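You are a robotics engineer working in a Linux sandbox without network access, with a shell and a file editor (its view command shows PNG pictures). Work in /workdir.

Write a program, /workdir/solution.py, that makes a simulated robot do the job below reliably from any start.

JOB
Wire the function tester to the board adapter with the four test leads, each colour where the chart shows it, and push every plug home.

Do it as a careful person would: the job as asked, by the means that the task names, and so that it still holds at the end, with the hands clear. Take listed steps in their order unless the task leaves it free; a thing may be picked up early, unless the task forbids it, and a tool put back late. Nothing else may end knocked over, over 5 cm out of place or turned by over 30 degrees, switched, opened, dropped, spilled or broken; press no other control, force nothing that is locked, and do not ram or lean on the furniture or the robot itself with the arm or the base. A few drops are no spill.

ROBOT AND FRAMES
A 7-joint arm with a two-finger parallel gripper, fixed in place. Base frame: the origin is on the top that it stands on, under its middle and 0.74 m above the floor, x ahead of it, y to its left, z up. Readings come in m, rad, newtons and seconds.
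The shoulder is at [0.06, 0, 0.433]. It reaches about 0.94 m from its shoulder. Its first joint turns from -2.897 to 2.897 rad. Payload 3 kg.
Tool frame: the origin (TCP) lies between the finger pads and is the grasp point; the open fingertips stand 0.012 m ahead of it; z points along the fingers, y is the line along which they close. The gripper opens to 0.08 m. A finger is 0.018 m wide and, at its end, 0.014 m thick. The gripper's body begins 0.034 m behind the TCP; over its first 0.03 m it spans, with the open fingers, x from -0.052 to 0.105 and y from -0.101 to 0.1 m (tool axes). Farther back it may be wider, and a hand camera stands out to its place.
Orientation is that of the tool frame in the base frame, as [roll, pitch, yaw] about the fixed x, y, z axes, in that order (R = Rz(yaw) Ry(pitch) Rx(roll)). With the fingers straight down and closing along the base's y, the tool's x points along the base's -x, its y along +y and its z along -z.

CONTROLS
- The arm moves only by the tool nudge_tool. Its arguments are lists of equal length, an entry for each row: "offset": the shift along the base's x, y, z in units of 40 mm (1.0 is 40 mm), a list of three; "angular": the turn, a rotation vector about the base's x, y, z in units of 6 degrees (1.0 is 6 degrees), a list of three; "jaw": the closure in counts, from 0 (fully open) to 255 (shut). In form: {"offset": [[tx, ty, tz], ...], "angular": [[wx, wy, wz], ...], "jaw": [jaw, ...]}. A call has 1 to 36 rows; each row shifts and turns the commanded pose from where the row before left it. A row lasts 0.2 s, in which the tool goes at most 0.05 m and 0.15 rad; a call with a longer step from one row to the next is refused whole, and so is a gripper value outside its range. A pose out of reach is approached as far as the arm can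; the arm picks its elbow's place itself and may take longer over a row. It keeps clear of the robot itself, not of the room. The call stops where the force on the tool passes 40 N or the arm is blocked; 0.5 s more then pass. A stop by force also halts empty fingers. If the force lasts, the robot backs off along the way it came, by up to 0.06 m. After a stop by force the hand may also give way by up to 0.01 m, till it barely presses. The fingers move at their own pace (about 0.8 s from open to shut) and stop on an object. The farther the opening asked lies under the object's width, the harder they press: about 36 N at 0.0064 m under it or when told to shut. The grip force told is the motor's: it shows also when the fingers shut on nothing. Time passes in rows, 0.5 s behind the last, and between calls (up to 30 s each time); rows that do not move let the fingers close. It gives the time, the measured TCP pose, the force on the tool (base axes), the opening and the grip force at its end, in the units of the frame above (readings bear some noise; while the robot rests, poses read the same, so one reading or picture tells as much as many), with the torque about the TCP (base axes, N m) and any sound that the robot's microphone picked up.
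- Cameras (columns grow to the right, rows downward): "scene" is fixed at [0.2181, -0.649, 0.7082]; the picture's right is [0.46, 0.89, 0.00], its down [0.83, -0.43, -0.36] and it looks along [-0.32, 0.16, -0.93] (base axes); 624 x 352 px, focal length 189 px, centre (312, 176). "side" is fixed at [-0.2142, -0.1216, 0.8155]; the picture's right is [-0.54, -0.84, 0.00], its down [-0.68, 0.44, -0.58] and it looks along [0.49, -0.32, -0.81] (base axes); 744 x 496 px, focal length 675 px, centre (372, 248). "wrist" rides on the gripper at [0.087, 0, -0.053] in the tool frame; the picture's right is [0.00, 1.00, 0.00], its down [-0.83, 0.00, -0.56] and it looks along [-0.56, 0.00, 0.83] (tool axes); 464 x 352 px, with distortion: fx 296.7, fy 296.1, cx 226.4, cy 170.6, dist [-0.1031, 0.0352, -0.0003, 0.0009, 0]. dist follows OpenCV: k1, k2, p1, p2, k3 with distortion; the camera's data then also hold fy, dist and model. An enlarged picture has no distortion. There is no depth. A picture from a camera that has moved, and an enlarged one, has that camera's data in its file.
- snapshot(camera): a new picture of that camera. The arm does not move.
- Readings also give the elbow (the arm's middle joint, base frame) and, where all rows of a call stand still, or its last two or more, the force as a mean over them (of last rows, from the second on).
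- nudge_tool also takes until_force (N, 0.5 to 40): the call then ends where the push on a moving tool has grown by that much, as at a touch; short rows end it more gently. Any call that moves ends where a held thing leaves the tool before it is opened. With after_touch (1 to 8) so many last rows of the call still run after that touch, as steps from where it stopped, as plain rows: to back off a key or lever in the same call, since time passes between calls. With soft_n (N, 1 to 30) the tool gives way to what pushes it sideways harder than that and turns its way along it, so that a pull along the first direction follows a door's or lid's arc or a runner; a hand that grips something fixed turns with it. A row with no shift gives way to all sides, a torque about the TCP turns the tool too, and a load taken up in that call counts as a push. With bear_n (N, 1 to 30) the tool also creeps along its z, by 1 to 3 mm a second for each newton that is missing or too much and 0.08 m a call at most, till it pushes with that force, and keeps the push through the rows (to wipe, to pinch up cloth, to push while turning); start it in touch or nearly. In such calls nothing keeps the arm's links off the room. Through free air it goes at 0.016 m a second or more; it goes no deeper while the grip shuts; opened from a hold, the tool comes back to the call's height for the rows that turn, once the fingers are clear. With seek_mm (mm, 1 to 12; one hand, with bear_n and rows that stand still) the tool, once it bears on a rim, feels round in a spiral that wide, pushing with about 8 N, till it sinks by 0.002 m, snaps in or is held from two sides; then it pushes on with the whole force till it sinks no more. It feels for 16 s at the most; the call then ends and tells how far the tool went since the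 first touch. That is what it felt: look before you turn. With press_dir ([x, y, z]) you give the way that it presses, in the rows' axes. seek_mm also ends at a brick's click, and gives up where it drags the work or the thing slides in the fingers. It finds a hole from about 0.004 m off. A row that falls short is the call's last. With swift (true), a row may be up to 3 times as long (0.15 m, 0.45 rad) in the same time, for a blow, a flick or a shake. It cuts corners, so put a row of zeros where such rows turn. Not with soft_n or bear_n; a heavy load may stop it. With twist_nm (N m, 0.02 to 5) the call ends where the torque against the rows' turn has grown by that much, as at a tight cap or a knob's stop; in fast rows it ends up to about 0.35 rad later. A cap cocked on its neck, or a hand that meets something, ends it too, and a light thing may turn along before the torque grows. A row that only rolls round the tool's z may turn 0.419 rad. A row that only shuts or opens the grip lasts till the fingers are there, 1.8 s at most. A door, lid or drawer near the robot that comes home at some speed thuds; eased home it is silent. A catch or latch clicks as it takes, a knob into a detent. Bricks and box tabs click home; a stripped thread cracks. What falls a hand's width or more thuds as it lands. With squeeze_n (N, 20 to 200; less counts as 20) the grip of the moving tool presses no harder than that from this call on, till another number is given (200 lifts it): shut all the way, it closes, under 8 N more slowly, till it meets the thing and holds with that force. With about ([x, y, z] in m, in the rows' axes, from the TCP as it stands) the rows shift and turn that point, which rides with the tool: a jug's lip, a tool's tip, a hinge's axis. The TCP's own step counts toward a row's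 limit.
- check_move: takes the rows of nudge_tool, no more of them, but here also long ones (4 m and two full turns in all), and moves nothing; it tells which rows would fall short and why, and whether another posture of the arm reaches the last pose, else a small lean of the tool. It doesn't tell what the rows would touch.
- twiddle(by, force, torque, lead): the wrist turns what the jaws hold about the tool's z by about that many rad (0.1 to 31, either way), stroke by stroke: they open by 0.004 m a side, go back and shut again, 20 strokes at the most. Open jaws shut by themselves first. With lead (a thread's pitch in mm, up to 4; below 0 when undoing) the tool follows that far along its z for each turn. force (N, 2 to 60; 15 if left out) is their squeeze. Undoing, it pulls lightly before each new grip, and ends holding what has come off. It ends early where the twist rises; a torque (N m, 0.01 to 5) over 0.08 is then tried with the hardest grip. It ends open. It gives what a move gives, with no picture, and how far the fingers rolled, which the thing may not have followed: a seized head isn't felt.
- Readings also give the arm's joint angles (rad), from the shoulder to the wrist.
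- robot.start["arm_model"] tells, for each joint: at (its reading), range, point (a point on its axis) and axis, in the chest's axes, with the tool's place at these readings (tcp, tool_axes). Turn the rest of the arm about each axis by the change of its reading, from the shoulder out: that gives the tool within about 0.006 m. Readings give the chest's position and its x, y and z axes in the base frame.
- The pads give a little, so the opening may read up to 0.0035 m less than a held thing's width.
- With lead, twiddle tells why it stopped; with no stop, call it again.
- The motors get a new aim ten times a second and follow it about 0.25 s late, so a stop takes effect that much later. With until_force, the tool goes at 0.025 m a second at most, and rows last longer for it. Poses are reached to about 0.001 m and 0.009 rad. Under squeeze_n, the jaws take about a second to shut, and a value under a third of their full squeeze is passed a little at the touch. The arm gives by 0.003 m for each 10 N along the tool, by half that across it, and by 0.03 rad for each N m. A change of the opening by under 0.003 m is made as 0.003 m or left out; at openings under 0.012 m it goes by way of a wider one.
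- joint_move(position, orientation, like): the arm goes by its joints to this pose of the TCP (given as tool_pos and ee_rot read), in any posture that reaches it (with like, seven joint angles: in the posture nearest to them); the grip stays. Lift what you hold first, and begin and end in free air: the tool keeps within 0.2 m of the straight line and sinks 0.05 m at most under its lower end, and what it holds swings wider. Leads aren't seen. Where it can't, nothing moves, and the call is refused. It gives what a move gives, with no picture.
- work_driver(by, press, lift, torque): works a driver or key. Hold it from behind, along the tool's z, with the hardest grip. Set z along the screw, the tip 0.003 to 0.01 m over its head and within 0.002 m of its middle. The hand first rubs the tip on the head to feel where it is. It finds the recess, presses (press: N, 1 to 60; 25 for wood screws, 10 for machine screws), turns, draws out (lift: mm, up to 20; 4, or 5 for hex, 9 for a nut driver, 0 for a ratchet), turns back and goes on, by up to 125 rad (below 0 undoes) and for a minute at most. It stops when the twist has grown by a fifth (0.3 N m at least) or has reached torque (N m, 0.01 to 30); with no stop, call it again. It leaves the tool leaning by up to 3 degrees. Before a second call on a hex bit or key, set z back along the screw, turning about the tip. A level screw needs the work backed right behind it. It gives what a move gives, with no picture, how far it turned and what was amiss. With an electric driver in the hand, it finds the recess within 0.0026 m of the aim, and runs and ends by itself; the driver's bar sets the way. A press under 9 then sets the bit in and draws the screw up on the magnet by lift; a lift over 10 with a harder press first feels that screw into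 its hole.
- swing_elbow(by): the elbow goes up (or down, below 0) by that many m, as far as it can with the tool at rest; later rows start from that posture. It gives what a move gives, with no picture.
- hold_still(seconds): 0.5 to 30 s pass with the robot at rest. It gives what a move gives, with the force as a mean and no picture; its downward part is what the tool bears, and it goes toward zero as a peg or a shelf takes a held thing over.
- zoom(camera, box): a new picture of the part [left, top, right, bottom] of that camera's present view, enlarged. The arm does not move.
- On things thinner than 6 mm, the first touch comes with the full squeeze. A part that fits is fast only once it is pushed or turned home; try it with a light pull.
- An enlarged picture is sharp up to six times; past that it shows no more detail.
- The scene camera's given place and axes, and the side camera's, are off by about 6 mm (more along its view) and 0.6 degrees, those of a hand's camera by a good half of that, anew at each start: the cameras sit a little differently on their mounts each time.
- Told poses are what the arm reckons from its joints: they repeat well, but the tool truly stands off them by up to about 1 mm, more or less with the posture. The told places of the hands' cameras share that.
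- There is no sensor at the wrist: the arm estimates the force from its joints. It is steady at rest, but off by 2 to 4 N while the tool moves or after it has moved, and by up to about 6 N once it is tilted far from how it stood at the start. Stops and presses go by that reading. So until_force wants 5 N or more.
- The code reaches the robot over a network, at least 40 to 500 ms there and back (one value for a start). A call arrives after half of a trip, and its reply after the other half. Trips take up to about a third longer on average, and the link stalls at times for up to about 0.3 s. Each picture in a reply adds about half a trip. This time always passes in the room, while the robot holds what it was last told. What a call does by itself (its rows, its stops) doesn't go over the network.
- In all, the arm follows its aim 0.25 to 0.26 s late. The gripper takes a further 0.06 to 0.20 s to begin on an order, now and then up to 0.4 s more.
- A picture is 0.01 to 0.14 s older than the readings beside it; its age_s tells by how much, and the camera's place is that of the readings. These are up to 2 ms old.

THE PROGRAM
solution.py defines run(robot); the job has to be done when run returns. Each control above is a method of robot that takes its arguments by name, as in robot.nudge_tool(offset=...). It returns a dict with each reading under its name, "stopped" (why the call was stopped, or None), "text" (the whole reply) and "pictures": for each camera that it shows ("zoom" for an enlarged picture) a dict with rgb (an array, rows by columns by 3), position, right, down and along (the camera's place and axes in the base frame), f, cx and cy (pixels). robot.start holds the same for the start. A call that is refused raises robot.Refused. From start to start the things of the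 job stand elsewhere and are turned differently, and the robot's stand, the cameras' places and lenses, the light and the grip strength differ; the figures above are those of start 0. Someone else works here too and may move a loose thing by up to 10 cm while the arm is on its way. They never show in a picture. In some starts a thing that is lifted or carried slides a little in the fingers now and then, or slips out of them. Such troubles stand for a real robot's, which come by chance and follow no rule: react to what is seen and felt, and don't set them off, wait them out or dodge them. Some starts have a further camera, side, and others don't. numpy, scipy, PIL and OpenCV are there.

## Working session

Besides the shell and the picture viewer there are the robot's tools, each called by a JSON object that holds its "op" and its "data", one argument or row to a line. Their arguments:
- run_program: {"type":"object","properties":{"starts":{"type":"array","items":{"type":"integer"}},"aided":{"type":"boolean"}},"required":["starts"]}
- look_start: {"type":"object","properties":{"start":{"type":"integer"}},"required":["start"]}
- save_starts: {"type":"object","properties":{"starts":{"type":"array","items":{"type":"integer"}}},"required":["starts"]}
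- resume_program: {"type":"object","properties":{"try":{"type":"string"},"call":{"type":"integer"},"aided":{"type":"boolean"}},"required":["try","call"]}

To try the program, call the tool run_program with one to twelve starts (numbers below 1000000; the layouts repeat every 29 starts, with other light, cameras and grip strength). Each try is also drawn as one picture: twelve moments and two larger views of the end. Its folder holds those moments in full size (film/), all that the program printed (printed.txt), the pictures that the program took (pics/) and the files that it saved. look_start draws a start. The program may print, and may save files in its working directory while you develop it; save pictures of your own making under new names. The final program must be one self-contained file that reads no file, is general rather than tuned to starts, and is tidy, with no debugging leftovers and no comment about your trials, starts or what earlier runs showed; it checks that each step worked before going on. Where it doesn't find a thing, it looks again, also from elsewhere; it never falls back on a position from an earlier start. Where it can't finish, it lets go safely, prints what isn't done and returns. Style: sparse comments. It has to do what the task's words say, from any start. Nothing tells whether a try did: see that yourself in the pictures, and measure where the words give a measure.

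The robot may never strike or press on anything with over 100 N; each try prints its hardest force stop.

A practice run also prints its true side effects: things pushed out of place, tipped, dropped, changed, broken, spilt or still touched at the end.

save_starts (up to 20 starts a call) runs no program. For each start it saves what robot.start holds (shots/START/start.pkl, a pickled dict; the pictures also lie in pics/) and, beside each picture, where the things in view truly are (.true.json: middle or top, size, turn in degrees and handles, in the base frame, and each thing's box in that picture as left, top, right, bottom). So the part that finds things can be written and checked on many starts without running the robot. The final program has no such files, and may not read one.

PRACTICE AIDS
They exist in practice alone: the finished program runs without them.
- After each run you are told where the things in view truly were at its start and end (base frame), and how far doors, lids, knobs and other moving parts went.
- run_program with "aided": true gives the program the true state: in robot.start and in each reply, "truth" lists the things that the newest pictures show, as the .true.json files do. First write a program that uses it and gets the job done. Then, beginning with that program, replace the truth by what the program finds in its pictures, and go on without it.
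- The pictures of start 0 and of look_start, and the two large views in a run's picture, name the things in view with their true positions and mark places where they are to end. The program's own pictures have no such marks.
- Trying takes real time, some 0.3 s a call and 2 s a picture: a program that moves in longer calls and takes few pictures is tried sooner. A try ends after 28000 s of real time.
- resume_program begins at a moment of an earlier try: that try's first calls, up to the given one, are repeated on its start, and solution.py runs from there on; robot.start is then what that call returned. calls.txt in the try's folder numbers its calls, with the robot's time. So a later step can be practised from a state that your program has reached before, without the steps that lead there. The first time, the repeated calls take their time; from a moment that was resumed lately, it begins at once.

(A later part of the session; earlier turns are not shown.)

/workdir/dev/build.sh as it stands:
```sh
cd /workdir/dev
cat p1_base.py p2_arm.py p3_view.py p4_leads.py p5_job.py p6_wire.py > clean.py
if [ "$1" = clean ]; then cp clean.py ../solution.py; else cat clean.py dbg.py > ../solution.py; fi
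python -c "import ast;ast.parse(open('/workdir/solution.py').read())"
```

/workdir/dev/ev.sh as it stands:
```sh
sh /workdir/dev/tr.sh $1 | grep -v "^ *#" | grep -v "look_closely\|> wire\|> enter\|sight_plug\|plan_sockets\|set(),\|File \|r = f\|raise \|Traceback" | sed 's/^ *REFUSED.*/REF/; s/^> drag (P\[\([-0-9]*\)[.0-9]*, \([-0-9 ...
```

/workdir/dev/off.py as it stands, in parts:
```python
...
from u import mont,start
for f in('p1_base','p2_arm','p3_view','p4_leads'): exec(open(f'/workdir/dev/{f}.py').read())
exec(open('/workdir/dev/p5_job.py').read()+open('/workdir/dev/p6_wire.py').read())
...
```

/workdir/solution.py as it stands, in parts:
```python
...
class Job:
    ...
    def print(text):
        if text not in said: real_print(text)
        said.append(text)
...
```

{"op": "run_program", "data": {
  "starts": [438,446,449,458,460,467,475,478,487,489,496,447]
}}

```text
start 438: the program ran to its end; ended at 1086 s after 670 calls; force stops 0; side effects: none; picture: runs/048_start438/film.png
truly, at the start (base frame, m): red test lead middle [0.281, -0.622, 0.004]; red test plug middle [0.283, -0.465, 0.007], turned -19.0 degrees; red test plug middle [0.379, -0.517, 0.007], turned -23.0 degrees; black test lead middle [0.087, -0.419, 0.004]; black test plug middle [0.144, -0.28, 0.007], turned -44.0 degrees; black test plug middle [0.224, -0.356, 0.007], turned -44.0 degrees; yellow test lead middle [0.386, -0.679, 0.004]; yellow test plug middle [0.445, -0.541, 0.007], turned -44.0 degrees; yellow test plug middle [0.524, -0.618, 0.007], turned -45.0 degrees; blue test lead middle [0.169, -0.448, 0.003]; blue test plug middle [0.207, -0.303, 0.007], turned -36.0 degrees; blue test plug middle [0.296, -0.367, 0.007], turned -36.0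 degrees; wiring chart middle [0.556, -0.173, 0.133], turned -45.0 degrees
truly, at the end (base frame, m): red test lead middle [0.27, -0.379, 0.014]; red test plug middle [0.223, -0.181, 0.036], turned -44.0 degrees; red test plug middle [0.442, -0.4, 0.036], turned -45.0 degrees; black test lead middle [0.309, -0.396, 0.019]; black test plug middle [0.251, -0.209, 0.036], turned -45.0 degrees; black test plug middle [0.498, -0.456, 0.036], turned -45.0 degrees; yellow test lead middle [0.293, -0.415, 0.015]; yellow test plug middle [0.413, -0.372, 0.036], turned -45.0 degrees; yellow test plug middle [0.307, -0.266, 0.036], turned -45.0 degrees; blue test lead middle [0.342, -0.476, 0.015]; blue test plug middle [0.336, -0.294, 0.036], turned -44.0 degrees; blue test plug middle [0.526, -0.485, 0.036], turned -45.0 degrees; wiring chart middle [0.556, -0.173, 0.133], turned -45.0 degrees
Trying again: the fingers did not get round the plug.
Done: all plugs are home.
END open set() time 1085.7 calls 670 setbacks 5 drags 102

start 446: the program ran to its end; ended at 1040 s after 637 calls; force stops 0; side effects: none; picture: runs/048_start446/film.png
truly, at the start (base frame, m): red test lead middle [0.276, -0.532, 0.003]; red test plug middle [0.348, -0.404, 0.007], turned -65.0 degrees; red test plug middle [0.393, -0.504, 0.007], turned -65.0 degrees; black test lead middle [0.07, -0.448, 0.003]; black test plug middle [0.148, -0.319, 0.007], turned -52.0 degrees; black test plug middle [0.215, -0.407, 0.007], turned -53.0 degrees; yellow test lead middle [0.319, -0.701, 0.003]; yellow test plug middle [0.304, -0.552, 0.007], turned -15.0 degrees; yellow test plug middle [0.41, -0.582, 0.007], turned -16.0 degrees; blue test lead middle [0.18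, -0.421, 0.003]; blue test plug middle [0.225, -0.278, 0.007], turned -39.0 degrees; blue test plug middle [0.311, -0.347, 0.007], turned -39.0 degrees
truly, at the end (base frame, m): red test lead middle [0.265, -0.375, 0.022]; red test plug middle [0.442, -0.4, 0.036], turned -45.0 degrees; red test plug middle [0.222, -0.181, 0.036], turned -45.0 degrees; black test lead middle [0.3, -0.407, 0.016]; black test plug middle [0.251, -0.209, 0.036], turned -45.0 degrees; black test plug middle [0.498, -0.456, 0.036], turned -45.0 degrees; yellow test lead middle [0.259, -0.406, 0.028]; yellow test plug middle [0.413, -0.372, 0.036], turned 135.0 degrees; yellow test plug middle [0.307, -0.266, 0.036], turned -45.0 degrees; blue test lead middle [0.332, -0.448, 0.014]; blue test plug middle [0.335, -0.294, 0.036], turned -45.0 degrees; blue test plug middle [0.526, -0.485, 0.036], turned -45.0 degrees; wiring chart middle [0.517, -0.142, 0.133], turned -46.0 degrees
Trying again: the cable was not drawn all the way.
Done: all plugs are home.
END open set() time 1039.4 calls 637 setbacks 2 drags 7

start 449: the program ran to its end; ended at 1335 s after 870 calls; force stops 0; side effects: none; picture: runs/048_start449/film.png
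truly, at the start (base frame, m): red test lead middle [0.306, -0.263, 0.003]; red test plug middle [0.18, -0.345, 0.007], turned 102.0 degrees; red test plug middle [0.158, -0.238, 0.007], turned 101.0 degrees; black test lead middle [0.264, -0.613, 0.003]; black test plug middle [0.167, -0.728, 0.007], turned 118.0 degrees; black test plug middle [0.115, -0.631, 0.007], turned 118.0 degrees; yellow test lead middle [0.244, -0.208, 0.004]; yellow test plug middle [0.1, -0.167, 0.007], turned 53.0 degrees; yellow test plug middle [0.167, -0.079, 0.007], turned 52.0 degrees; blue test lead middle [0.311, -0.466, 0.003]; blue test plug middle [0.193, -0.559, 0.007], turned 107.0 degrees; blue test plug middle [0.161, -0.454, 0.007], turned 107.0 degrees
truly, at the end (base frame, m): red test lead middle [0.164, -0.452, 0.014]; red test plug middle [0.071, -0.615, 0.036], turned 91.0 degrees; red test plug middle [0.07, -0.305, 0.036], turned 90.0 degrees; black test lead middle [0.164, -0.41, 0.023]; black test plug middle [0.07, -0.575, 0.036], turned 90.0 degrees; black test plug middle [0.071, -0.225, 0.036], turned 90.0 degrees; yellow test lead middle [0.181, -0.423, 0.016]; yellow test plug middle [0.07, -0.345, 0.036], turned -90.0 degrees; yellow test plug middle [0.07, -0.495, 0.036], turned 90.0 degrees; blue test lead middle [0.182, -0.338, 0.016]; blue test plug middle [0.071, -0.455, 0.037], turned 90.0 degrees; blue test plug middle [0.071, -0.185, 0.036], turned 89.0 degrees; wiring chart middle [-0.169, -0.395, 0.133], turned 89.0 degrees
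Trying again: the cable was not drawn all the way.
Done: all plugs are home.
END open set() time 1334.9 calls 870 setbacks 2 drags 208

start 458: the program ran to its end; ended at 963 s after 609 calls; force stops 0; side effects: none; picture: runs/048_start458/film.png
truly, at the start (base frame, m): red test lead middle [0.334, -0.265, 0.004]; red test plug middle [0.235, -0.379, 0.007], turned 118.0 degrees; red test plug middle [0.186, -0.283, 0.007], turned 116.0 degrees; black test lead middle [0.29, -0.663, 0.003]; black test plug middle [0.162, -0.741, 0.007], turned 100.0 degrees; black test plug middle [0.142, -0.633, 0.007], turned 100.0 degrees; yellow test lead middle [0.311, -0.199, 0.004]; yellow test plug middle [0.163, -0.215, 0.007], turned 78.0 degrees; yellow test plug middle [0.188, -0.11, 0.007], turned 76.0 degrees; blue test lead middle [0.284, -0.468, 0.003]; blue test plug middle [0.169, -0.564, 0.007], turned 108.0 degrees; blue test plug middle [0.134, -0.459, 0.007], turned 108.0 degrees; wiring chart middle [-0.171, -0.4, 0.133], turned 90.0 degrees
truly, at the end (base frame, m): red test lead middle [0.179, -0.438, 0.023]; red test plug middle [0.071, -0.305, 0.036], turned 90.0 degrees; red test plug middle [0.07, -0.615, 0.036], turned 90.0 degrees; black test lead middle [0.176, -0.399, 0.02]; black test plug middle [0.07, -0.575, 0.036], turned 90.0 degrees; black test plug middle [0.07, -0.225, 0.036], turned 90.0 degrees; yellow test lead middle [0.166, -0.39, 0.019]; yellow test plug middle [0.07, -0.345, 0.036], turned 90.0 degrees; yellow test plug middle [0.07, -0.495, 0.036], turned 90.0 degrees; blue test lead middle [0.184, -0.347, 0.014]; blue test plug middle [0.07, -0.455, 0.036], turned 90.0 degrees; blue test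 plug middle [0.071, -0.185, 0.036], turned 89.0 degrees; wiring chart middle [-0.171, -0.4, 0.133], turned 90.0 degrees
Done: all plugs are home.
END open set() time 962.6 calls 609 setbacks 1 drags 6

start 460: the program ran to its end; ended at 980 s after 607 calls; force stops 0; side effects: none; picture: runs/048_start460/film.png
truly, at the start (base frame, m): red test lead middle [0.132, -0.484, 0.003]; red test plug middle [0.22, -0.367, 0.007], turned -59.0 degrees; red test plug middle [0.284, -0.457, 0.007], turned -60.0 degrees; black test lead middle [0.129, -0.369, 0.005]; black test plug middle [0.173, -0.243, 0.007], turned -26.0 degrees; black test plug middle [0.271, -0.292, 0.007], turned -29.0 degrees; yellow test lead middle [0.339, -0.654, 0.003]; yellow test plug middle [0.463, -0.57, 0.007], turned -77.0 degrees; yellow test plug middle [0.487, -0.677, 0.007], turned -77.0 degrees; blue test lead middle [0.181, -0.384, 0.003]; blue test plug middle [0.236, -0.244, 0.007], turned -43.0 degrees; blue test plug middle [0.317, -0.319, 0.007], turned -43.0 degrees; wiring chart middle [0.508, -0.123, 0.133], turned -45.0 degrees
truly, at the end (base frame, m): red test lead middle [0.26, -0.379, 0.013]; red test plug middle [0.222, -0.181, 0.036], turned -45.0 degrees; red test plug middle [0.441, -0.4, 0.036], turned -45.0 degrees; black test lead middle [0.297, -0.402, 0.016]; black test plug middle [0.251, -0.209, 0.036], turned -45.0 degrees; black test plug middle [0.498, -0.456, 0.036], turned -45.0 degrees; yellow test lead middle [0.287, -0.42, 0.034]; yellow test plug middle [0.413, -0.372, 0.036], turned 135.0 degrees; yellow test plug middle [0.307, -0.265, 0.036], turned -45.0 degrees; blue test lead middle [0.355, -0.457, 0.035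]; blue test plug middle [0.526, -0.485, 0.036], turned -45.0 degrees; blue test plug middle [0.336, -0.294, 0.036], turned -45.0 degrees; wiring chart middle [0.508, -0.123, 0.133], turned -45.0 degrees
Done: all plugs are home.
END open set() time 979.4 calls 607 setbacks 1 drags 6

start 467: the program ran to its end; ended at 813 s after 557 calls; force stops 0; side effects: none; picture: runs/048_start467/film.png
truly, at the start (base frame, m): red test lead middle [0.281, -0.622, 0.004]; red test plug middle [0.283, -0.465, 0.007], turned -19.0 degrees; red test plug middle [0.379, -0.517, 0.007], turned -23.0 degrees; black test lead middle [0.087, -0.419, 0.004]; black test plug middle [0.144, -0.28, 0.007], turned -44.0 degrees; black test plug middle [0.224, -0.356, 0.007], turned -44.0 degrees; yellow test lead middle [0.386, -0.679, 0.004]; yellow test plug middle [0.445, -0.541, 0.007], turned -44.0 degrees; yellow test plug middle [0.524, -0.618, 0.007], turned -45.0 degrees; blue test lead middle [0.169, -0.448, 0.003]; blue test plug middle [0.207, -0.303, 0.007], turned -36.0 degrees; blue test plug middle [0.296, -0.367, 0.007], turned -36.0 degrees; wiring chart middle [0.556, -0.173, 0.133], turned -45.0 degrees
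truly, at the end (base frame, m): red test lead middle [0.277, -0.368, 0.019]; red test plug middle [0.442, -0.4, 0.036], turned -45.0 degrees; red test plug middle [0.223, -0.181, 0.036], turned -44.0 degrees; black test lead middle [0.303, -0.408, 0.018]; black test plug middle [0.251, -0.209, 0.036], turned -45.0 degrees; black test plug middle [0.498, -0.456, 0.036], turned -45.0 degrees; yellow test lead middle [0.285, -0.372, 0.026]; yellow test plug middle [0.413, -0.372, 0.036], turned -28.0 degrees; yellow test plug middle [0.307, -0.266, 0.036], turned -45.0 degrees; blue test lead middle [0.33, -0.436, 0.017]; blue test plug middle [0.335, -0.294, 0.036], turned -45.0 degrees; blue test plug middle [0.526, -0.485, 0.036], turned -45.0 degrees; wiring chart middle [0.556, -0.173, 0.133], turned -45.0 degrees
Done: all plugs are home.
END open set() time 813.0 calls 557 setbacks 1 drags 101

start 475: the program ran to its end; ended at 1217 s after 659 calls; force stops 0; side effects: none; picture: runs/048_start475/film.png
truly, at the start (base frame, m): red test lead middle [0.276, -0.532, 0.003]; red test plug middle [0.348, -0.404, 0.007], turned -65.0 degrees; red test plug middle [0.393, -0.504, 0.007], turned -65.0 degrees; black test lead middle [0.07, -0.448, 0.003]; black test plug middle [0.148, -0.319, 0.007], turned -52.0 degrees; black test plug middle [0.215, -0.407, 0.007], turned -53.0 degrees; yellow test lead middle [0.319, -0.701, 0.003]; yellow test plug middle [0.304, -0.552, 0.007], turned -15.0 degrees; yellow test plug middle [0.41, -0.582, 0.007], turned -16.0 degrees; blue test lead middle [0.18, -0.421, 0.003]; blue test plug middle [0.225, -0.278, 0.007], turned -39.0 degrees; blue test plug middle [0.311, -0.347, 0.007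], turned -39.0 degrees
truly, at the end (base frame, m): red test lead middle [0.264, -0.379, 0.029]; red test plug middle [0.222, -0.181, 0.036], turned -45.0 degrees; red test plug middle [0.442, -0.4, 0.036], turned -45.0 degrees; black test lead middle [0.301, -0.409, 0.018]; black test plug middle [0.251, -0.209, 0.036], turned -45.0 degrees; black test plug middle [0.498, -0.456, 0.036], turned -45.0 degrees; yellow test lead middle [0.251, -0.401, 0.021]; yellow test plug middle [0.307, -0.266, 0.036], turned -45.0 degrees; yellow test plug middle [0.413, -0.372, 0.036], turned -45.0 degrees; blue test lead middle [0.348, -0.452, 0.033]; blue test plug middle [0.526, -0.485, 0.036], turned -45.0 degrees; blue test plug middle [0.335, -0.294, 0.036], turned 135.0 degrees; wiring chart middle [0.517, -0.142, 0.133], turned -46.0 degrees
Done: all plugs are home.
END open set() time 1216.6 calls 659 setbacks 1 drags 8

start 478: the program ran to its end; ended at 1038 s after 605 calls; force stops 0; side effects: none; picture: runs/048_start478/film.png
truly, at the start (base frame, m): red test lead middle [0.306, -0.263, 0.003]; red test plug middle [0.18, -0.345, 0.007], turned 102.0 degrees; red test plug middle [0.158, -0.238, 0.007], turned 101.0 degrees; black test lead middle [0.264, -0.613, 0.003]; black test plug middle [0.167, -0.728, 0.007], turned 118.0 degrees; black test plug middle [0.115, -0.631, 0.007], turned 118.0 degrees; yellow test lead middle [0.244, -0.208, 0.004]; yellow test plug middle [0.1, -0.167, 0.007], turned 53.0 degrees; yellow test plug middle [0.167, -0.079, 0.007], turned 52.0 degrees; blue test lead middle [0.311, -0.466, 0.003]; blue test plug middle [0.193, -0.559, 0.007], turned 107.0 degrees; blue test plug middle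 [0.161, -0.454, 0.007], turned 107.0 degrees; wiring chart middle [-0.169, -0.395, 0.133], turned 89.0 degrees
truly, at the end (base frame, m): red test lead middle [0.178, -0.444, 0.013]; red test plug middle [0.07, -0.615, 0.036], turned 90.0 degrees; red test plug middle [0.071, -0.305, 0.036], turned 91.0 degrees; black test lead middle [0.167, -0.402, 0.021]; black test plug middle [0.071, -0.225, 0.036], turned 90.0 degrees; black test plug middle [0.07, -0.575, 0.036], turned 90.0 degrees; yellow test lead middle [0.188, -0.405, 0.02]; yellow test plug middle [0.07, -0.495, 0.036], turned 90.0 degrees; yellow test plug middle [0.071, -0.345, 0.036], turned 90.0 degrees; blue test lead middle [0.19, -0.335, 0.017]; blue test plug middle [0.07, -0.455, 0.036], turned 90.0 degrees; blue test plug middle [0.071, -0.185, 0.036], turned 89.0 degrees; wiring chart middle [-0.169, -0.395, 0.133], turned 89.0 degrees
Trying again: the pin did not find the socket.
Done: all plugs are home.
END open set() time 1037.1 calls 605 setbacks 2 drags 3

start 487: the program ran to its end; ended at 755 s after 488 calls; force stops 0; side effects: none; picture: runs/048_start487/film.png
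truly, at the start (base frame, m): red test lead middle [0.334, -0.265, 0.004]; red test plug middle [0.235, -0.379, 0.007], turned 118.0 degrees; red test plug middle [0.186, -0.283, 0.007], turned 116.0 degrees; black test lead middle [0.29, -0.663, 0.003]; black test plug middle [0.162, -0.741, 0.007], turned 100.0 degrees; black test plug middle [0.142, -0.633, 0.007], turned 100.0 degrees; yellow test lead middle [0.311, -0.199, 0.004]; yellow test plug middle [0.163, -0.215, 0.007], turned 78.0 degrees; yellow test plug middle [0.188, -0.11, 0.007], turned 76.0 degrees; blue test lead middle [0.284, -0.468, 0.003]; blue test plug middle [0.169, -0.564, 0.007], turned 108.0 degrees; blue test plug middle [0.134, -0.459, 0.007], turned 108.0 degrees
truly, at the end (base frame, m): red test lead middle [0.186, -0.456, 0.014]; red test plug middle [0.07, -0.615, 0.036], turned 90.0 degrees; red test plug middle [0.07, -0.305, 0.036], turned 90.0 degrees; black test lead middle [0.176, -0.399, 0.018]; black test plug middle [0.071, -0.575, 0.036], turned 90.0 degrees; black test plug middle [0.07, -0.225, 0.036], turned 90.0 degrees; yellow test lead middle [0.202, -0.413, 0.019]; yellow test plug middle [0.07, -0.345, 0.036], turned 90.0 degrees; yellow test plug middle [0.071, -0.495, 0.037], turned 90.0 degrees; blue test lead middle [0.195, -0.32, 0.016]; blue test plug middle [0.07, -0.455, 0.036], turned 90.0 degrees; blue test plug middle [0.07, -0.185, 0.036], turned 90.0 degrees; wiring chart middle [-0.171, -0.4, 0.133], turned 90.0 degrees
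Done: all plugs are home.
END open set() time 754.9 calls 488 setbacks 1 drags 1

start 489: the program ran to its end; ended at 767 s after 531 calls; force stops 0; side effects: none; picture: runs/048_start489/film.png
truly, at the start (base frame, m): red test lead middle [0.132, -0.484, 0.003]; red test plug middle [0.22, -0.367, 0.007], turned -59.0 degrees; red test plug middle [0.284, -0.457, 0.007], turned -60.0 degrees; black test lead middle [0.129, -0.369, 0.005]; black test plug middle [0.173, -0.243, 0.007], turned -26.0 degrees; black test plug middle [0.271, -0.292, 0.007], turned -29.0 degrees; yellow test lead middle [0.339, -0.654, 0.003]; yellow test plug middle [0.463, -0.57, 0.007], turned -77.0 degrees; yellow test plug middle [0.487, -0.677, 0.007], turned -77.0 degrees; blue test lead middle [0.181, -0.384, 0.003]; blue test plug middle [0.236, -0.244, 0.007], turned -43.0 degrees; blue test plug middle [0.317, -0.319, 0.007], turned -43.0 degrees
truly, at the end (base frame, m): red test lead middle [0.269, -0.383, 0.021]; red test plug middle [0.223, -0.181, 0.036], turned -44.0 degrees; red test plug middle [0.442, -0.4, 0.036], turned -45.0 degrees; black test lead middle [0.297, -0.403, 0.026]; black test plug middle [0.251, -0.209, 0.036], turned -45.0 degrees; black test plug middle [0.498, -0.457, 0.036], turned -45.0 degrees; yellow test lead middle [0.282, -0.405, 0.027]; yellow test plug middle [0.307, -0.266, 0.036], turned -45.0 degrees; yellow test plug middle [0.413, -0.372, 0.036], turned -45.0 degrees; blue test lead middle [0.335, -0.428, 0.037]; blue test plug middle [0.526, -0.485, 0.036], turned -45.0 degrees; blue test plug middle [0.335, -0.294, 0.036], turned -45.0 degrees; wiring chart middle [0.508, -0.123, 0.133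], turned -45.0 degrees
Done: all plugs are home.
END open set() time 767.1 calls 531 setbacks 1 drags 3

start 496: the program ran to its end; ended at 689 s after 474 calls; force stops 0; side effects: none; picture: runs/048_start496/film.png
truly, at the start (base frame, m): red test lead middle [0.281, -0.622, 0.004]; red test plug middle [0.283, -0.465, 0.007], turned -19.0 degrees; red test plug middle [0.379, -0.517, 0.007], turned -23.0 degrees; black test lead middle [0.087, -0.419, 0.004]; black test plug middle [0.144, -0.28, 0.007], turned -44.0 degrees; black test plug middle [0.224, -0.356, 0.007], turned -44.0 degrees; yellow test lead middle [0.386, -0.679, 0.004]; yellow test plug middle [0.445, -0.541, 0.007], turned -44.0 degrees; yellow test plug middle [0.524, -0.618, 0.007], turned -45.0 degrees; blue test lead middle [0.169, -0.448, 0.003]; blue test plug middle [0.207, -0.303, 0.007], turned -36.0 degrees; blue test plug middle [0.296, -0.367, 0.007], turned -36.0 degrees; wiring chart middle [0.556, -0.173, 0.133], turned -45.0 degrees
truly, at the end (base frame, m): red test lead middle [0.262, -0.378, 0.023]; red test plug middle [0.442, -0.4, 0.036], turned -45.0 degrees; red test plug middle [0.222, -0.181, 0.036], turned -45.0 degrees; black test lead middle [0.304, -0.41, 0.018]; black test plug middle [0.251, -0.209, 0.036], turned -45.0 degrees; black test plug middle [0.498, -0.456, 0.036], turned -45.0 degrees; yellow test lead middle [0.258, -0.4, 0.02]; yellow test plug middle [0.307, -0.266, 0.036], turned -45.0 degrees; yellow test plug middle [0.413, -0.372, 0.036], turned 10.0 degrees; blue test lead middle [0.33, -0.438, 0.018]; blue test plug middle [0.336, -0.294, 0.036], turned -45.0 degrees; blue test plug middle [0.526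, -0.485, 0.036], turned -45.0 degrees; wiring chart middle [0.556, -0.173, 0.133], turned -45.0 degrees
Done: all plugs are home.
END open set() time 688.8 calls 474 setbacks 1 drags 1

start 447: the program ran to its end; ended at 1301 s after 854 calls; force stops 0; side effects: none; picture: runs/048_start447/film.png
truly, at the start (base frame, m): red test lead middle [0.23, -0.598, 0.003]; red test plug middle [0.251, -0.45, 0.007], turned -30.0 degrees; red test plug middle [0.347, -0.504, 0.007], turned -30.0 degrees; black test lead middle [0.081, -0.355, 0.004]; black test plug middle [0.089, -0.205, 0.007], turned -30.0 degrees; black test plug middle [0.192, -0.251, 0.007], turned -24.0 degrees; yellow test lead middle [0.368, -0.671, 0.003]; yellow test plug middle [0.446, -0.542, 0.007], turned -52.0 degrees; yellow test plug middle [0.513, -0.629, 0.007], turned -52.0 degrees; blue test lead middle [0.04, -0.354, 0.004]; blue test plug middle [0.13, -0.236, 0.007], turned -57.0 degrees; blue test plug middle [0.188, -0.325, 0.007], turned -58.0 degrees; wiring chart middle [0.547, -0.16, 0.133], turned -45.0 degrees
truly, at the end (base frame, m): red test lead middle [0.271, -0.37, 0.021]; red test plug middle [0.222, -0.181, 0.036], turned -45.0 degrees; red test plug middle [0.442, -0.4, 0.036], turned -45.0 degrees; black test lead middle [0.303, -0.404, 0.024]; black test plug middle [0.498, -0.456, 0.036], turned 135.0 degrees; black test plug middle [0.251, -0.209, 0.036], turned 135.0 degrees; yellow test lead middle [0.29, -0.41, 0.024]; yellow test plug middle [0.307, -0.265, 0.036], turned 133.0 degrees; yellow test plug middle [0.413, -0.372, 0.036], turned -45.0 degrees; blue test lead middle [0.345, -0.45, 0.027]; blue test plug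 middle [0.526, -0.485, 0.036], turned -45.0 degrees; blue test plug middle [0.335, -0.294, 0.036], turned -45.0 degrees; wiring chart middle [0.547, -0.16, 0.133], turned -45.0 degrees
Trying again: the hand was stopped on its way.
Trying again: the fingers did not get round the plug.
Done: all plugs are home.
END open set() time 1301.1 calls 854 setbacks 4 drags 202
```

```bash
cd /workdir/dev; for s in 478 447; do sh ev.sh 048_start$s | sed 's/depths.*//; s/< enter True//' | paste -sd'|' | cut -c1-1100; echo; done; grep -h -A3 "< enter False" ../runs/048_start478/trace.txt | cut -c1-170; grep -c "slipped" ../runs/048_*/trace.txt | paste -sd' ' | sed 's/..\/runs\/048_start//g; s/.trace.txt//g'
python - <<'E'
import re
s=open('/workdir/dev/p3_view.py').read(); print(repr(s[:120]))
for f in ('p2_arm','p4_leads','p5_job'): print(repr(open(f'/workdir/dev/{f}.py').read()[:100]))
E
sh build.sh clean; md5sum ../solution.py; diff final_041.py ../solution.py; python -m pyflakes ../solution.py 2>&1 | head -3
```

```text
REF REF | 1 drag 218,-120 by 0.129,-0.054 0 CLEARING x | 2 drag 139,-197 by 0.1,0.0 0 CLEARING x | 3 drag 225,-228 by -0.029,-0.069 0 CLEARING x | 4 con9 130,-460 0 < enter False ! the pin did not find the socket | 5 con9 133,-465 0  | 6 con4 186,-562 0  | 7 con1 88,-639 0  | 8 con6 103,-303 0  | 9 con0 173,-351 0 h20.3 0.024,0,0.04,0  | 10 con8 139,-737 0  | 11 con3 203,-171 0 h20.3 0.024,0,0.04,0  | 12 con5 300,-193 0  

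| 1 con4 214,-309 0 h22.6 0.024,0,0,0  | 2 drag 173,-298 by 0.046,-0.019 0 CLEARING x | 3 con0 265,-425 0  | 4 con6 374,-500 0  | 5 con3 467,-522 0  | 6 con5 498,-611 0  | 7 con9 155,-219 0 REF ! the hand was stopped on its way | 8 con9 152,-212 0  | 9 con1 275,-256 0 h22.6 0.018,0,0,2.5 ! the fingers did not get round the plug | 10 con1 275,-256 0 h22.6 0.018,0,0,2.5 ! the fingers did not get round the plug | 11 UNPLUG3 58,-363 | 12 drag 244,-347 by -0.028,-0.011 0 | 13 con1 241,-258 0  | 14 con8 140,-476 0 h20.3 0.024,0,0.04,0  | 15 con3 12,-317 0  | 16 > unplug (3,P[35.0, -362.5],yellow) | 17 con3 57,-358 0 h20.3 0.024,0,0.04,0  

    < enter False
     #167 t290 nudge  [ 104.2 -189.6   47.6] F [-1.2 -0.4 -0.2] gap 12.3  
     ! the pin did not find the socket [-0.22   0.766 -0.613  2.758  1.208  0.618  1.018]
> let_go 
438:0 446:0 447:0 449:0 458:0 460:0 467:0 475:0 478:0 487:0 489:0 496:0
'# ---------------------------------------------------------------- pictures\n\nclass View:\n    """A picture and its camera'
'# ---------------------------------------------------------------- arm\n\nSTAND = [\n    Block((-0.025,'
'def surroundings(rgb, window, ignore=None):\n    """The picture with small things taken out."""\n    i'
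'# ---------------------------------------------------------------- the job\n\n# A plug is gripped this'
eb33d249e4b9707b3fd85cda244742c8  ../solution.py
820c820,821
<         self.failed, self.tried, self.presses, self.cleared = [], Counter(), Counter(), Counter()
---
>         self.tried, self.misses, self.presses, self.cleared = Counter(), Counter(), Counter(), Counter()
>         self.failed = []
1212c1213
<         """Gets the pin into the socket, feeling for it if the pin meets the rim."""
---
>         """Gets the pin into the socket, feeling for it if the pin meets the rim; tells whether it went in."""
1224,1226c1225
<         if "snap" not in arm.heard and (depth < 0.0055 or np.hypot(*aside) > 0.006):
<             self.advance(socket, held, -0.015, 0.004)
<             raise Setback("the pin did not find the socket")
---
>         return "snap" in arm.heard or (depth > 0.0055 and np.hypot(*aside) < 0.006)
1239c1238
<     def connect(self, socket, grasp, posture):
---
>     def connect(self, bench, socket, grasp, posture):
1243c1242,1244
<         self.carry(self.show_poses[socket], self.insertion(socket, grasp.held)[:1])
---
>         # After a miss the plug comes from higher up, so as not to sweep a cable before the socket.
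>         higher = 0.06 * (self.misses[socket] % 2) * UP
>         self.carry(shifted(self.show_poses[socket], higher), [shifted(self.insertion(socket, grasp.held)[0], higher)])
1252c1253
<         self.carry(above, onward)
---
>         self.carry(shifted(above, higher), onward)
1254c1255,1261
<         self.enter(socket, held)
---
>         if not self.enter(socket, held):
>             self.misses[socket] += 1
>             self.advance(socket, held, -0.015, 0.004)
>             spot = self.anchors(colour) and self.parking_place(bench, socket, self.sockets[socket])
>             if spot:
>                 self.holding = tool_for(spot, grasp.held)
>             raise Setback("the pin did not find the socket")
1498c1505,1506
<                 options.append((cost + grasp.risk + risk, partial(self.connect, move.socket, grasp, posture), move))
---
>                 connecting = partial(self.connect, bench, move.socket, grasp, posture)
>                 options.append((cost + grasp.risk + risk, connecting, move))
python3.13: No module named pyflakes
```

{"op": "run_program", "data": {
  "starts": [500,501,504,507,509,512,514,515,516,520,523,524]
}}

```text
start 500: the program ran to its end; ended at 746 s after 493 calls; force stops 0; side effects: none; picture: runs/049_start500/film.png
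truly, at the start (base frame, m): red test lead middle [0.195, -0.558, 0.004]; red test plug middle [0.217, -0.41, 0.007], turned -28.0 degrees; red test plug middle [0.313, -0.464, 0.007], turned -30.0 degrees; black test lead middle [0.054, -0.392, 0.003]; black test plug middle [0.064, -0.242, 0.007], turned -25.0 degrees; black test plug middle [0.163, -0.288, 0.007], turned -25.0 degrees; yellow test lead middle [0.358, -0.701, 0.003]; yellow test plug middle [0.419, -0.564, 0.007], turned -45.0 degrees; yellow test plug middle [0.496, -0.642, 0.007], turned -45.0 degrees; blue test lead middle [0.206, -0.486, 0.003]; blue test plug middle [0.225, -0.337, 0.007], turned -29.0 degrees; blue test plug middle [0.322, -0.39, 0.007], turned -29.0 degrees
truly, at the end (base frame, m): red test lead middle [0.25, -0.373, 0.015]; red test plug middle [0.222, -0.181, 0.036], turned -45.0 degrees; red test plug middle [0.442, -0.4, 0.036], turned -45.0 degrees; black test lead middle [0.3, -0.409, 0.02]; black test plug middle [0.251, -0.209, 0.036], turned -45.0 degrees; black test plug middle [0.498, -0.456, 0.036], turned -45.0 degrees; yellow test lead middle [0.267, -0.418, 0.014]; yellow test plug middle [0.307, -0.266, 0.036], turned -45.0 degrees; yellow test plug middle [0.413, -0.372, 0.036], turned -45.0 degrees; blue test lead middle [0.337, -0.467, 0.014]; blue test plug middle [0.336, -0.294, 0.036], turned -45.0 degrees; blue test plug middle [0.526, -0.485, 0.036], turned -45.0 degrees; wiring chart middle [0.538, -0.155, 0.133], turned -45.0 degrees
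Done: all plugs are home.

start 501: the program ran to its end; ended at 993 s after 530 calls; force stops 0; side effects: none; picture: runs/049_start501/film.png
truly, at the start (base frame, m): red test lead middle [0.244, -0.332, 0.003]; red test plug middle [0.104, -0.387, 0.007], turned 90.0 degrees; red test plug middle [0.104, -0.277, 0.007], turned 90.0 degrees; black test lead middle [0.292, -0.681, 0.003]; black test plug middle [0.144, -0.711, 0.007], turned 80.0 degrees; black test plug middle [0.164, -0.603, 0.007], turned 80.0 degrees; yellow test lead middle [0.355, -0.16, 0.003]; yellow test plug middle [0.211, -0.202, 0.007], turned 85.0 degrees; yellow test plug middle [0.22, -0.093, 0.007], turned 85.0 degrees; blue test lead middle [0.248, -0.488, 0.003]; blue test plug middle [0.104, -0.533, 0.007], turned 86.0 degrees; blue test plug middle [0.112, -0.423, 0.007], turned 86.0 degrees
truly, at the end (base frame, m): red test lead middle [0.18, -0.44, 0.017]; red test plug middle [0.07, -0.615, 0.036], turned 90.0 degrees; red test plug middle [0.07, -0.305, 0.036], turned 90.0 degrees; black test lead middle [0.172, -0.405, 0.024]; black test plug middle [0.07, -0.225, 0.036], turned 90.0 degrees; black test plug middle [0.07, -0.575, 0.036], turned 90.0 degrees; yellow test lead middle [0.206, -0.414, 0.013]; yellow test plug middle [0.07, -0.495, 0.036], turned 90.0 degrees; yellow test plug middle [0.07, -0.345, 0.036], turned 90.0 degrees; blue test lead middle [0.195, -0.322, 0.015]; blue test plug middle [0.07, -0.455, 0.036], turned 90.0 degrees; blue test plug middle [0.071, -0.185, 0.036], turned 89.0 degrees; wiring chart middle [-0.165, -0.398, 0.133], turned 92.0 degrees
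Trying again: the plug was not reached.
Done: all plugs are home.

start 504: the program ran to its end; ended at 762 s after 497 calls; force stops 0; side effects: none; picture: runs/049_start504/film.png
truly, at the start (base frame, m): red test lead middle [0.276, -0.532, 0.003]; red test plug middle [0.348, -0.404, 0.007], turned -65.0 degrees; red test plug middle [0.393, -0.504, 0.007], turned -65.0 degrees; black test lead middle [0.07, -0.448, 0.003]; black test plug middle [0.148, -0.319, 0.007], turned -52.0 degrees; black test plug middle [0.215, -0.407, 0.007], turned -53.0 degrees; yellow test lead middle [0.319, -0.701, 0.003]; yellow test plug middle [0.304, -0.552, 0.007], turned -15.0 degrees; yellow test plug middle [0.41, -0.582, 0.007], turned -16.0 degrees; blue test lead middle [0.18, -0.421, 0.003]; blue test plug middle [0.225, -0.278, 0.007], turned -39.0 degrees; blue test plug middle [0.311, -0.347, 0.007], turned -39.0 degrees
truly, at the end (base frame, m): red test lead middle [0.277, -0.378, 0.019]; red test plug middle [0.222, -0.181, 0.036], turned -45.0 degrees; red test plug middle [0.442, -0.4, 0.036], turned -45.0 degrees; black test lead middle [0.3, -0.405, 0.015]; black test plug middle [0.251, -0.209, 0.036], turned -45.0 degrees; black test plug middle [0.498, -0.456, 0.036], turned -45.0 degrees; yellow test lead middle [0.269, -0.419, 0.014]; yellow test plug middle [0.307, -0.266, 0.036], turned -45.0 degrees; yellow test plug middle [0.413, -0.372, 0.036], turned -45.0 degrees; blue test lead middle [0.334, -0.444, 0.014]; blue test plug middle [0.336, -0.294, 0.036], turned -45.0 degrees; blue test plug middle [0.526, -0.485, 0.036], turned -45.0 degrees; wiring chart middle [0.517, -0.142, 0.133], turned -46.0 degrees
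Done: all plugs are home.

start 507: the program ran to its end; ended at 936 s after 584 calls; force stops 0; side effects: none; picture: runs/049_start507/film.png
truly, at the start (base frame, m): red test lead middle [0.306, -0.263, 0.003]; red test plug middle [0.18, -0.345, 0.007], turned 102.0 degrees; red test plug middle [0.158, -0.238, 0.007], turned 101.0 degrees; black test lead middle [0.264, -0.613, 0.003]; black test plug middle [0.167, -0.728, 0.007], turned 118.0 degrees; black test plug middle [0.115, -0.631, 0.007], turned 118.0 degrees; yellow test lead middle [0.244, -0.208, 0.004]; yellow test plug middle [0.1, -0.167, 0.007], turned 53.0 degrees; yellow test plug middle [0.167, -0.079, 0.007], turned 52.0 degrees; blue test lead middle [0.311, -0.466, 0.003]; blue test plug middle [0.193, -0.559, 0.007], turned 107.0 degrees; blue test plug middle [0.161, -0.454, 0.007], turned 107.0 degrees
truly, at the end (base frame, m): red test lead middle [0.176, -0.442, 0.017]; red test plug middle [0.07, -0.615, 0.036], turned 90.0 degrees; red test plug middle [0.07, -0.305, 0.036], turned 90.0 degrees; black test lead middle [0.176, -0.402, 0.019]; black test plug middle [0.07, -0.575, 0.036], turned 90.0 degrees; black test plug middle [0.07, -0.225, 0.036], turned 90.0 degrees; yellow test lead middle [0.189, -0.405, 0.027]; yellow test plug middle [0.07, -0.495, 0.036], turned 90.0 degrees; yellow test plug middle [0.07, -0.345, 0.036], turned 114.0 degrees; blue test lead middle [0.178, -0.354, 0.019]; blue test plug middle [0.07, -0.455, 0.036], turned 90.0 degrees; blue test plug middle [0.071, -0.185, 0.036], turned 89.0 degrees; wiring chart middle [-0.169, -0.395, 0.133], turned 89.0 degrees
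Done: all plugs are home.

start 509: the program ran to its end; ended at 842 s after 513 calls; force stops 0; side effects: none; picture: runs/049_start509/film.png
truly, at the start (base frame, m): red test lead middle [0.287, -0.397, 0.004]; red test plug middle [0.162, -0.481, 0.007], turned 104.0 degrees; red test plug middle [0.138, -0.373, 0.007], turned 101.0 degrees; black test lead middle [0.281, -0.698, 0.003]; black test plug middle [0.143, -0.759, 0.007], turned 93.0 degrees; black test plug middle [0.138, -0.649, 0.007], turned 93.0 degrees; yellow test lead middle [0.258, -0.331, 0.003]; yellow test plug middle [0.108, -0.317, 0.007], turned 65.0 degrees; yellow test plug middle [0.158, -0.219, 0.007], turned 66.0 degrees; blue test lead middle [0.333, -0.47, 0.004]; blue test plug middle [0.18, -0.529, 0.007], turned 93.0 degrees; blue test plug middle [0.207, -0.413, 0.007], turned 94.0 degrees
truly, at the end (base frame, m): red test lead middle [0.186, -0.461, 0.014]; red test plug middle [0.07, -0.615, 0.036], turned 90.0 degrees; red test plug middle [0.07, -0.305, 0.036], turned 90.0 degrees; black test lead middle [0.171, -0.403, 0.025]; black test plug middle [0.07, -0.225, 0.036], turned 90.0 degrees; black test plug middle [0.07, -0.575, 0.036], turned 90.0 degrees; yellow test lead middle [0.202, -0.401, 0.014]; yellow test plug middle [0.07, -0.495, 0.036], turned 90.0 degrees; yellow test plug middle [0.07, -0.345, 0.036], turned 90.0 degrees; blue test lead middle [0.191, -0.336, 0.014]; blue test plug middle [0.07, -0.455, 0.036], turned 90.0 degrees; blue test plug middle [0.071, -0.185, 0.036], turned 89.0 degrees; wiring chart middle [-0.172, -0.4, 0.133], turned 90.0 degrees
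Done: all plugs are home.

start 512: the program ran to its end; ended at 701 s after 496 calls; force stops 0; side effects: none; picture: runs/049_start512/film.png
truly, at the start (base frame, m): red test lead middle [0.23, -0.586, 0.003]; red test plug middle [0.281, -0.444, 0.007], turned -41.0 degrees; red test plug middle [0.364, -0.517, 0.007], turned -41.0 degrees; black test lead middle [0.127, -0.344, 0.003]; black test plug middle [0.097, -0.197, 0.007], turned -10.0 degrees; black test plug middle [0.205, -0.216, 0.007], turned -10.0 degrees; yellow test lead middle [0.382, -0.634, 0.003]; yellow test plug middle [0.487, -0.527, 0.007], turned -66.0 degrees; yellow test plug middle [0.532, -0.627, 0.007], turned -66.0 degrees; blue test lead middle [0.205, -0.455, 0.004]; blue test plug middle [0.247, -0.311, 0.007], turned -42.0 degrees; blue test plug middle [0.329, -0.384, 0.007], turned -41.0 degrees
truly, at the end (base frame, m): red test lead middle [0.256, -0.377, 0.014]; red test plug middle [0.222, -0.181, 0.036], turned -45.0 degrees; red test plug middle [0.442, -0.4, 0.036], turned -45.0 degrees; black test lead middle [0.3, -0.409, 0.021]; black test plug middle [0.251, -0.209, 0.036], turned -45.0 degrees; black test plug middle [0.498, -0.456, 0.036], turned -45.0 degrees; yellow test lead middle [0.288, -0.408, 0.019]; yellow test plug middle [0.413, -0.372, 0.036], turned -45.0 degrees; yellow test plug middle [0.307, -0.266, 0.036], turned -45.0 degrees; blue test lead middle [0.342, -0.471, 0.014]; blue test plug middle [0.336, -0.294, 0.036], turned -45.0 degrees; blue test plug middle [0.526, -0.485, 0.036], turned -45.0 degrees; wiring chart middle [0.558, -0.191, 0.133], turned -44.0 degrees
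Done: all plugs are home.

start 514: the program ran to its end; ended at 739 s after 480 calls; force stops 0; side effects: none; picture: runs/049_start514/film.png
truly, at the start (base frame, m): red test lead middle [0.105, -0.433, 0.005]; red test plug middle [0.236, -0.36, 0.007], turned -84.0 degrees; red test plug middle [0.252, -0.476, 0.007], turned -85.0 degrees; black test lead middle [0.193, -0.414, 0.004]; black test plug middle [0.182, -0.265, 0.007], turned -16.0 degrees; black test plug middle [0.287, -0.297, 0.007], turned -18.0 degrees; yellow test lead middle [0.283, -0.665, 0.002]; yellow test plug middle [0.326, -0.521, 0.007], turned -38.0 degrees; yellow test plug middle [0.413, -0.588, 0.007], turned -38.0 degrees; blue test lead middle [0.161, -0.45, 0.005]; blue test plug middle [0.206, -0.307, 0.007], turned -41.0 degrees; blue test plug middle [0.294, -0.379, 0.007], turned -39.0 degrees
truly, at the end (base frame, m): red test lead middle [0.269, -0.349, 0.018]; red test plug middle [0.442, -0.4, 0.036], turned -45.0 degrees; red test plug middle [0.222, -0.181, 0.036], turned 135.0 degrees; black test lead middle [0.297, -0.38, 0.02]; black test plug middle [0.25, -0.209, 0.036], turned -46.0 degrees; black test plug middle [0.498, -0.456, 0.036], turned -45.0 degrees; yellow test lead middle [0.308, -0.42, 0.017]; yellow test plug middle [0.413, -0.372, 0.036], turned -45.0 degrees; yellow test plug middle [0.307, -0.266, 0.036], turned -45.0 degrees; blue test lead middle [0.338, -0.467, 0.021]; blue test plug middle [0.526, -0.485, 0.036], turned -45.0 degrees; blue test plug middle [0.335, -0.294, 0.036], turned 135.0 degrees; wiring chart middle [0.534, -0.151, 0.133], turned -45.0 degrees
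Done: all plugs are home.

start 515: the program ran to its end; ended at 882 s after 566 calls; force stops 0; side effects: none; picture: runs/049_start515/film.png
truly, at the start (base frame, m): red test lead middle [0.194, -0.42, 0.005]; red test plug middle [0.291, -0.31, 0.007], turned -66.0 degrees; red test plug middle [0.353, -0.417, 0.007], turned -70.0 degrees; black test lead middle [0.051, -0.288, 0.003]; black test plug middle [0.1, -0.146, 0.007], turned -41.0 degrees; black test plug middle [0.184, -0.217, 0.007], turned -41.0 degrees; yellow test lead middle [0.37, -0.653, 0.003]; yellow test plug middle [0.478, -0.548, 0.007], turned -67.0 degrees; yellow test plug middle [0.52, -0.649, 0.007], turned -67.0 degrees; blue test lead middle [0.197, -0.449, 0.003]; blue test plug middle [0.227, -0.302, 0.007], turned -32.0 degrees; blue test plug middle [0.318, -0.362, 0.007], turned -34.0 degrees
truly, at the end (base frame, m): red test lead middle [0.25, -0.372, 0.014]; red test plug middle [0.222, -0.181, 0.036], turned -45.0 degrees; red test plug middle [0.441, -0.4, 0.036], turned -45.0 degrees; black test lead middle [0.301, -0.409, 0.019]; black test plug middle [0.251, -0.209, 0.036], turned -45.0 degrees; black test plug middle [0.498, -0.456, 0.036], turned -45.0 degrees; yellow test lead middle [0.299, -0.396, 0.019]; yellow test plug middle [0.413, -0.372, 0.036], turned -45.0 degrees; yellow test plug middle [0.307, -0.265, 0.036], turned -45.0 degrees; blue test lead middle [0.332, -0.448, 0.014]; blue test plug middle [0.335, -0.294, 0.036], turned -45.0 degrees; blue test plug middle [0.526, -0.485, 0.036], turned -45.0 degrees; wiring chart middle [0.547, -0.16, 0.133], turned -45.0 degrees
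Done: all plugs are home.

start 516: the program ran to its end; ended at 1132 s after 687 calls; force stops 0; side effects: none; picture: runs/049_start516/film.png
truly, at the start (base frame, m): red test lead middle [0.334, -0.265, 0.004]; red test plug middle [0.235, -0.379, 0.007], turned 118.0 degrees; red test plug middle [0.186, -0.283, 0.007], turned 116.0 degrees; black test lead middle [0.29, -0.663, 0.003]; black test plug middle [0.162, -0.741, 0.007], turned 100.0 degrees; black test plug middle [0.142, -0.633, 0.007], turned 100.0 degrees; yellow test lead middle [0.311, -0.199, 0.004]; yellow test plug middle [0.163, -0.215, 0.007], turned 78.0 degrees; yellow test plug middle [0.188, -0.11, 0.007], turned 76.0 degrees; blue test lead middle [0.285, -0.468, 0.003]; blue test plug middle [0.169, -0.564, 0.007], turned 108.0 degrees; blue test plug middle [0.135, -0.459, 0.007], turned 108.0 degrees
truly, at the end (base frame, m): red test lead middle [0.183, -0.45, 0.033]; red test plug middle [0.071, -0.615, 0.036], turned -90.0 degrees; red test plug middle [0.071, -0.305, 0.036], turned 90.0 degrees; black test lead middle [0.177, -0.398, 0.022]; black test plug middle [0.071, -0.575, 0.036], turned 90.0 degrees; black test plug middle [0.071, -0.225, 0.036], turned 90.0 degrees; yellow test lead middle [0.194, -0.376, 0.015]; yellow test plug middle [0.071, -0.495, 0.036], turned 90.0 degrees; yellow test plug middle [0.071, -0.345, 0.036], turned 90.0 degrees; blue test lead middle [0.171, -0.342, 0.02]; blue test plug middle [0.071, -0.186, 0.036], turned 89.0 degrees; blue test plug middle [0.071, -0.455, 0.036], turned 90.0 degrees; wiring chart middle [-0.171, -0.4, 0.133], turned 90.0 degrees
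Trying again: the cable was not drawn all the way.
Trying again: the cable was not drawn all the way.
Trying again: the cable was not drawn all the way.
Trying again: the cable was not drawn all the way.
Trying again: the cable was not drawn all the way.
Done: all plugs are home.

start 520: the program ran to its end; ended at 942 s after 568 calls; force stops 0; side effects: none; picture: runs/049_start520/film.png
truly, at the start (base frame, m): red test lead middle [0.358, -0.495, 0.004]; red test plug middle [0.214, -0.479, 0.007], turned 57.0 degrees; red test plug middle [0.251, -0.389, 0.009], turned 68.0 degrees; black test lead middle [0.234, -0.708, 0.003]; black test plug middle [0.084, -0.699, 0.007], turned 65.0 degrees; black test plug middle [0.13, -0.599, 0.007], turned 65.0 degrees; yellow test lead middle [0.342, -0.182, 0.003]; yellow test plug middle [0.268, -0.312, 0.007], turned 129.0 degrees; yellow test plug middle [0.199, -0.226, 0.007], turned 129.0 degrees; blue test lead middle [0.264, -0.46, 0.003]; blue test plug middle [0.115, -0.496, 0.007], turned 82.0 degrees; blue test plug middle [0.136, -0.388, 0.007], turned 85.0 degrees; wiring chart middle [-0.165, -0.411, 0.133], turned 90.0 degrees
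truly, at the end (base frame, m): red test lead middle [0.183, -0.452, 0.015]; red test plug middle [0.07, -0.615, 0.036], turned 90.0 degrees; red test plug middle [0.07, -0.305, 0.036], turned 90.0 degrees; black test lead middle [0.173, -0.403, 0.02]; black test plug middle [0.07, -0.225, 0.036], turned 90.0 degrees; black test plug middle [0.07, -0.575, 0.036], turned 90.0 degrees; yellow test lead middle [0.201, -0.435, 0.021]; yellow test plug middle [0.07, -0.345, 0.036], turned 90.0 degrees; yellow test plug middle [0.071, -0.495, 0.037], turned 90.0 degrees; blue test lead middle [0.192, -0.315, 0.012]; blue test plug middle [0.07, -0.455, 0.036], turned 90.0 degrees; blue test plug middle [0.071, -0.185, 0.036], turned 90.0 degrees; wiring chart middle [-0.165, -0.411, 0.133], turned 90.0 degrees
Done: all plugs are home.

start 523: the program ran to its end; ended at 787 s after 497 calls; force stops 0; side effects: none; picture: runs/049_start523/film.png
truly, at the start (base frame, m): red test lead middle [0.179, -0.523, 0.003]; red test plug middle [0.217, -0.378, 0.007], turned -36.0 degrees; red test plug middle [0.306, -0.443, 0.007], turned -36.0 degrees; black test lead middle [0.034, -0.241, 0.003]; black test plug middle [0.153, -0.148, 0.007], turned -73.0 degrees; black test plug middle [0.184, -0.253, 0.007], turned -73.0 degrees; yellow test lead middle [0.36, -0.615, 0.003]; yellow test plug middle [0.493, -0.547, 0.007], turned -84.0 degrees; yellow test plug middle [0.504, -0.656, 0.007], turned -84.0 degrees; blue test lead middle [0.095, -0.38, 0.003]; blue test plug middle [0.138, -0.236, 0.007], turned -38.0 degrees; blue test plug middle [0.224, -0.303, 0.007], turned -38.0 degrees
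truly, at the end (base frame, m): red test lead middle [0.275, -0.349, 0.022]; red test plug middle [0.442, -0.4, 0.036], turned -45.0 degrees; red test plug middle [0.222, -0.181, 0.036], turned -45.0 degrees; black test lead middle [0.301, -0.409, 0.019]; black test plug middle [0.251, -0.209, 0.036], turned -45.0 degrees; black test plug middle [0.498, -0.456, 0.036], turned -45.0 degrees; yellow test lead middle [0.296, -0.432, 0.015]; yellow test plug middle [0.307, -0.265, 0.036], turned -45.0 degrees; yellow test plug middle [0.413, -0.372, 0.036], turned -45.0 degrees; blue test lead middle [0.337, -0.462, 0.025]; blue test plug middle [0.526, -0.485, 0.036], turned -45.0 degrees; blue test plug middle [0.336, -0.294, 0.036], turned -45.0 degrees; wiring chart middle [0.581, -0.216, 0.133], turned -45.0 degrees
Done: all plugs are home.

start 524: the program ran to its end; ended at 1062 s after 653 calls; force stops 0; side effects: none; picture: runs/049_start524/film.png
truly, at the start (base frame, m): red test lead middle [0.614, -0.242, 0.003]; red test plug middle [0.535, -0.096, 0.007], turned 17.0 degrees; red test plug middle [0.636, -0.116, 0.007], turned 19.0 degrees; black test lead middle [0.266, -0.194, 0.003]; black test plug middle [0.206, -0.056, 0.007], turned 2.0 degrees; black test plug middle [0.316, -0.053, 0.007], turned 2.0 degrees; yellow test lead middle [0.739, -0.124, 0.003]; yellow test plug middle [0.754, 0.026, 0.007], turned -26.0 degrees; yellow test plug middle [0.851, -0.025, 0.007], turned -28.0 degrees; blue test lead middle [0.475, -0.177, 0.003]; blue test plug middle [0.377, -0.063, 0.007], turned 19.0 degrees; blue test plug middle [0.481, -0.027, 0.007], turned 19.0 degrees; wiring chart middle [0.495, 0.267, 0.133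], turned 1.0 degrees
truly, at the end (base frame, m): red test lead middle [0.45, -0.086, 0.016]; red test plug middle [0.285, 0.029, 0.036], turned 0.0 degrees; red test plug middle [0.595, 0.029, 0.036], turned 0.0 degrees; black test lead middle [0.499, -0.076, 0.017]; black test plug middle [0.325, 0.029, 0.036], turned 0.0 degrees; black test plug middle [0.675, 0.029, 0.036], turned 0.0 degrees; yellow test lead middle [0.483, -0.076, 0.021]; yellow test plug middle [0.555, 0.029, 0.036], turned 0.0 degrees; yellow test plug middle [0.405, 0.029, 0.036], turned 0.0 degrees; blue test lead middle [0.58, -0.095, 0.015]; blue test plug middle [0.445, 0.029, 0.036], turned 0.0 degrees; blue test plug middle [0.715, 0.029, 0.036], turned 0.0 degrees; wiring chart middle [0.495, 0.267, 0.133], turned 1.0 degrees
Done: all plugs are home.
```

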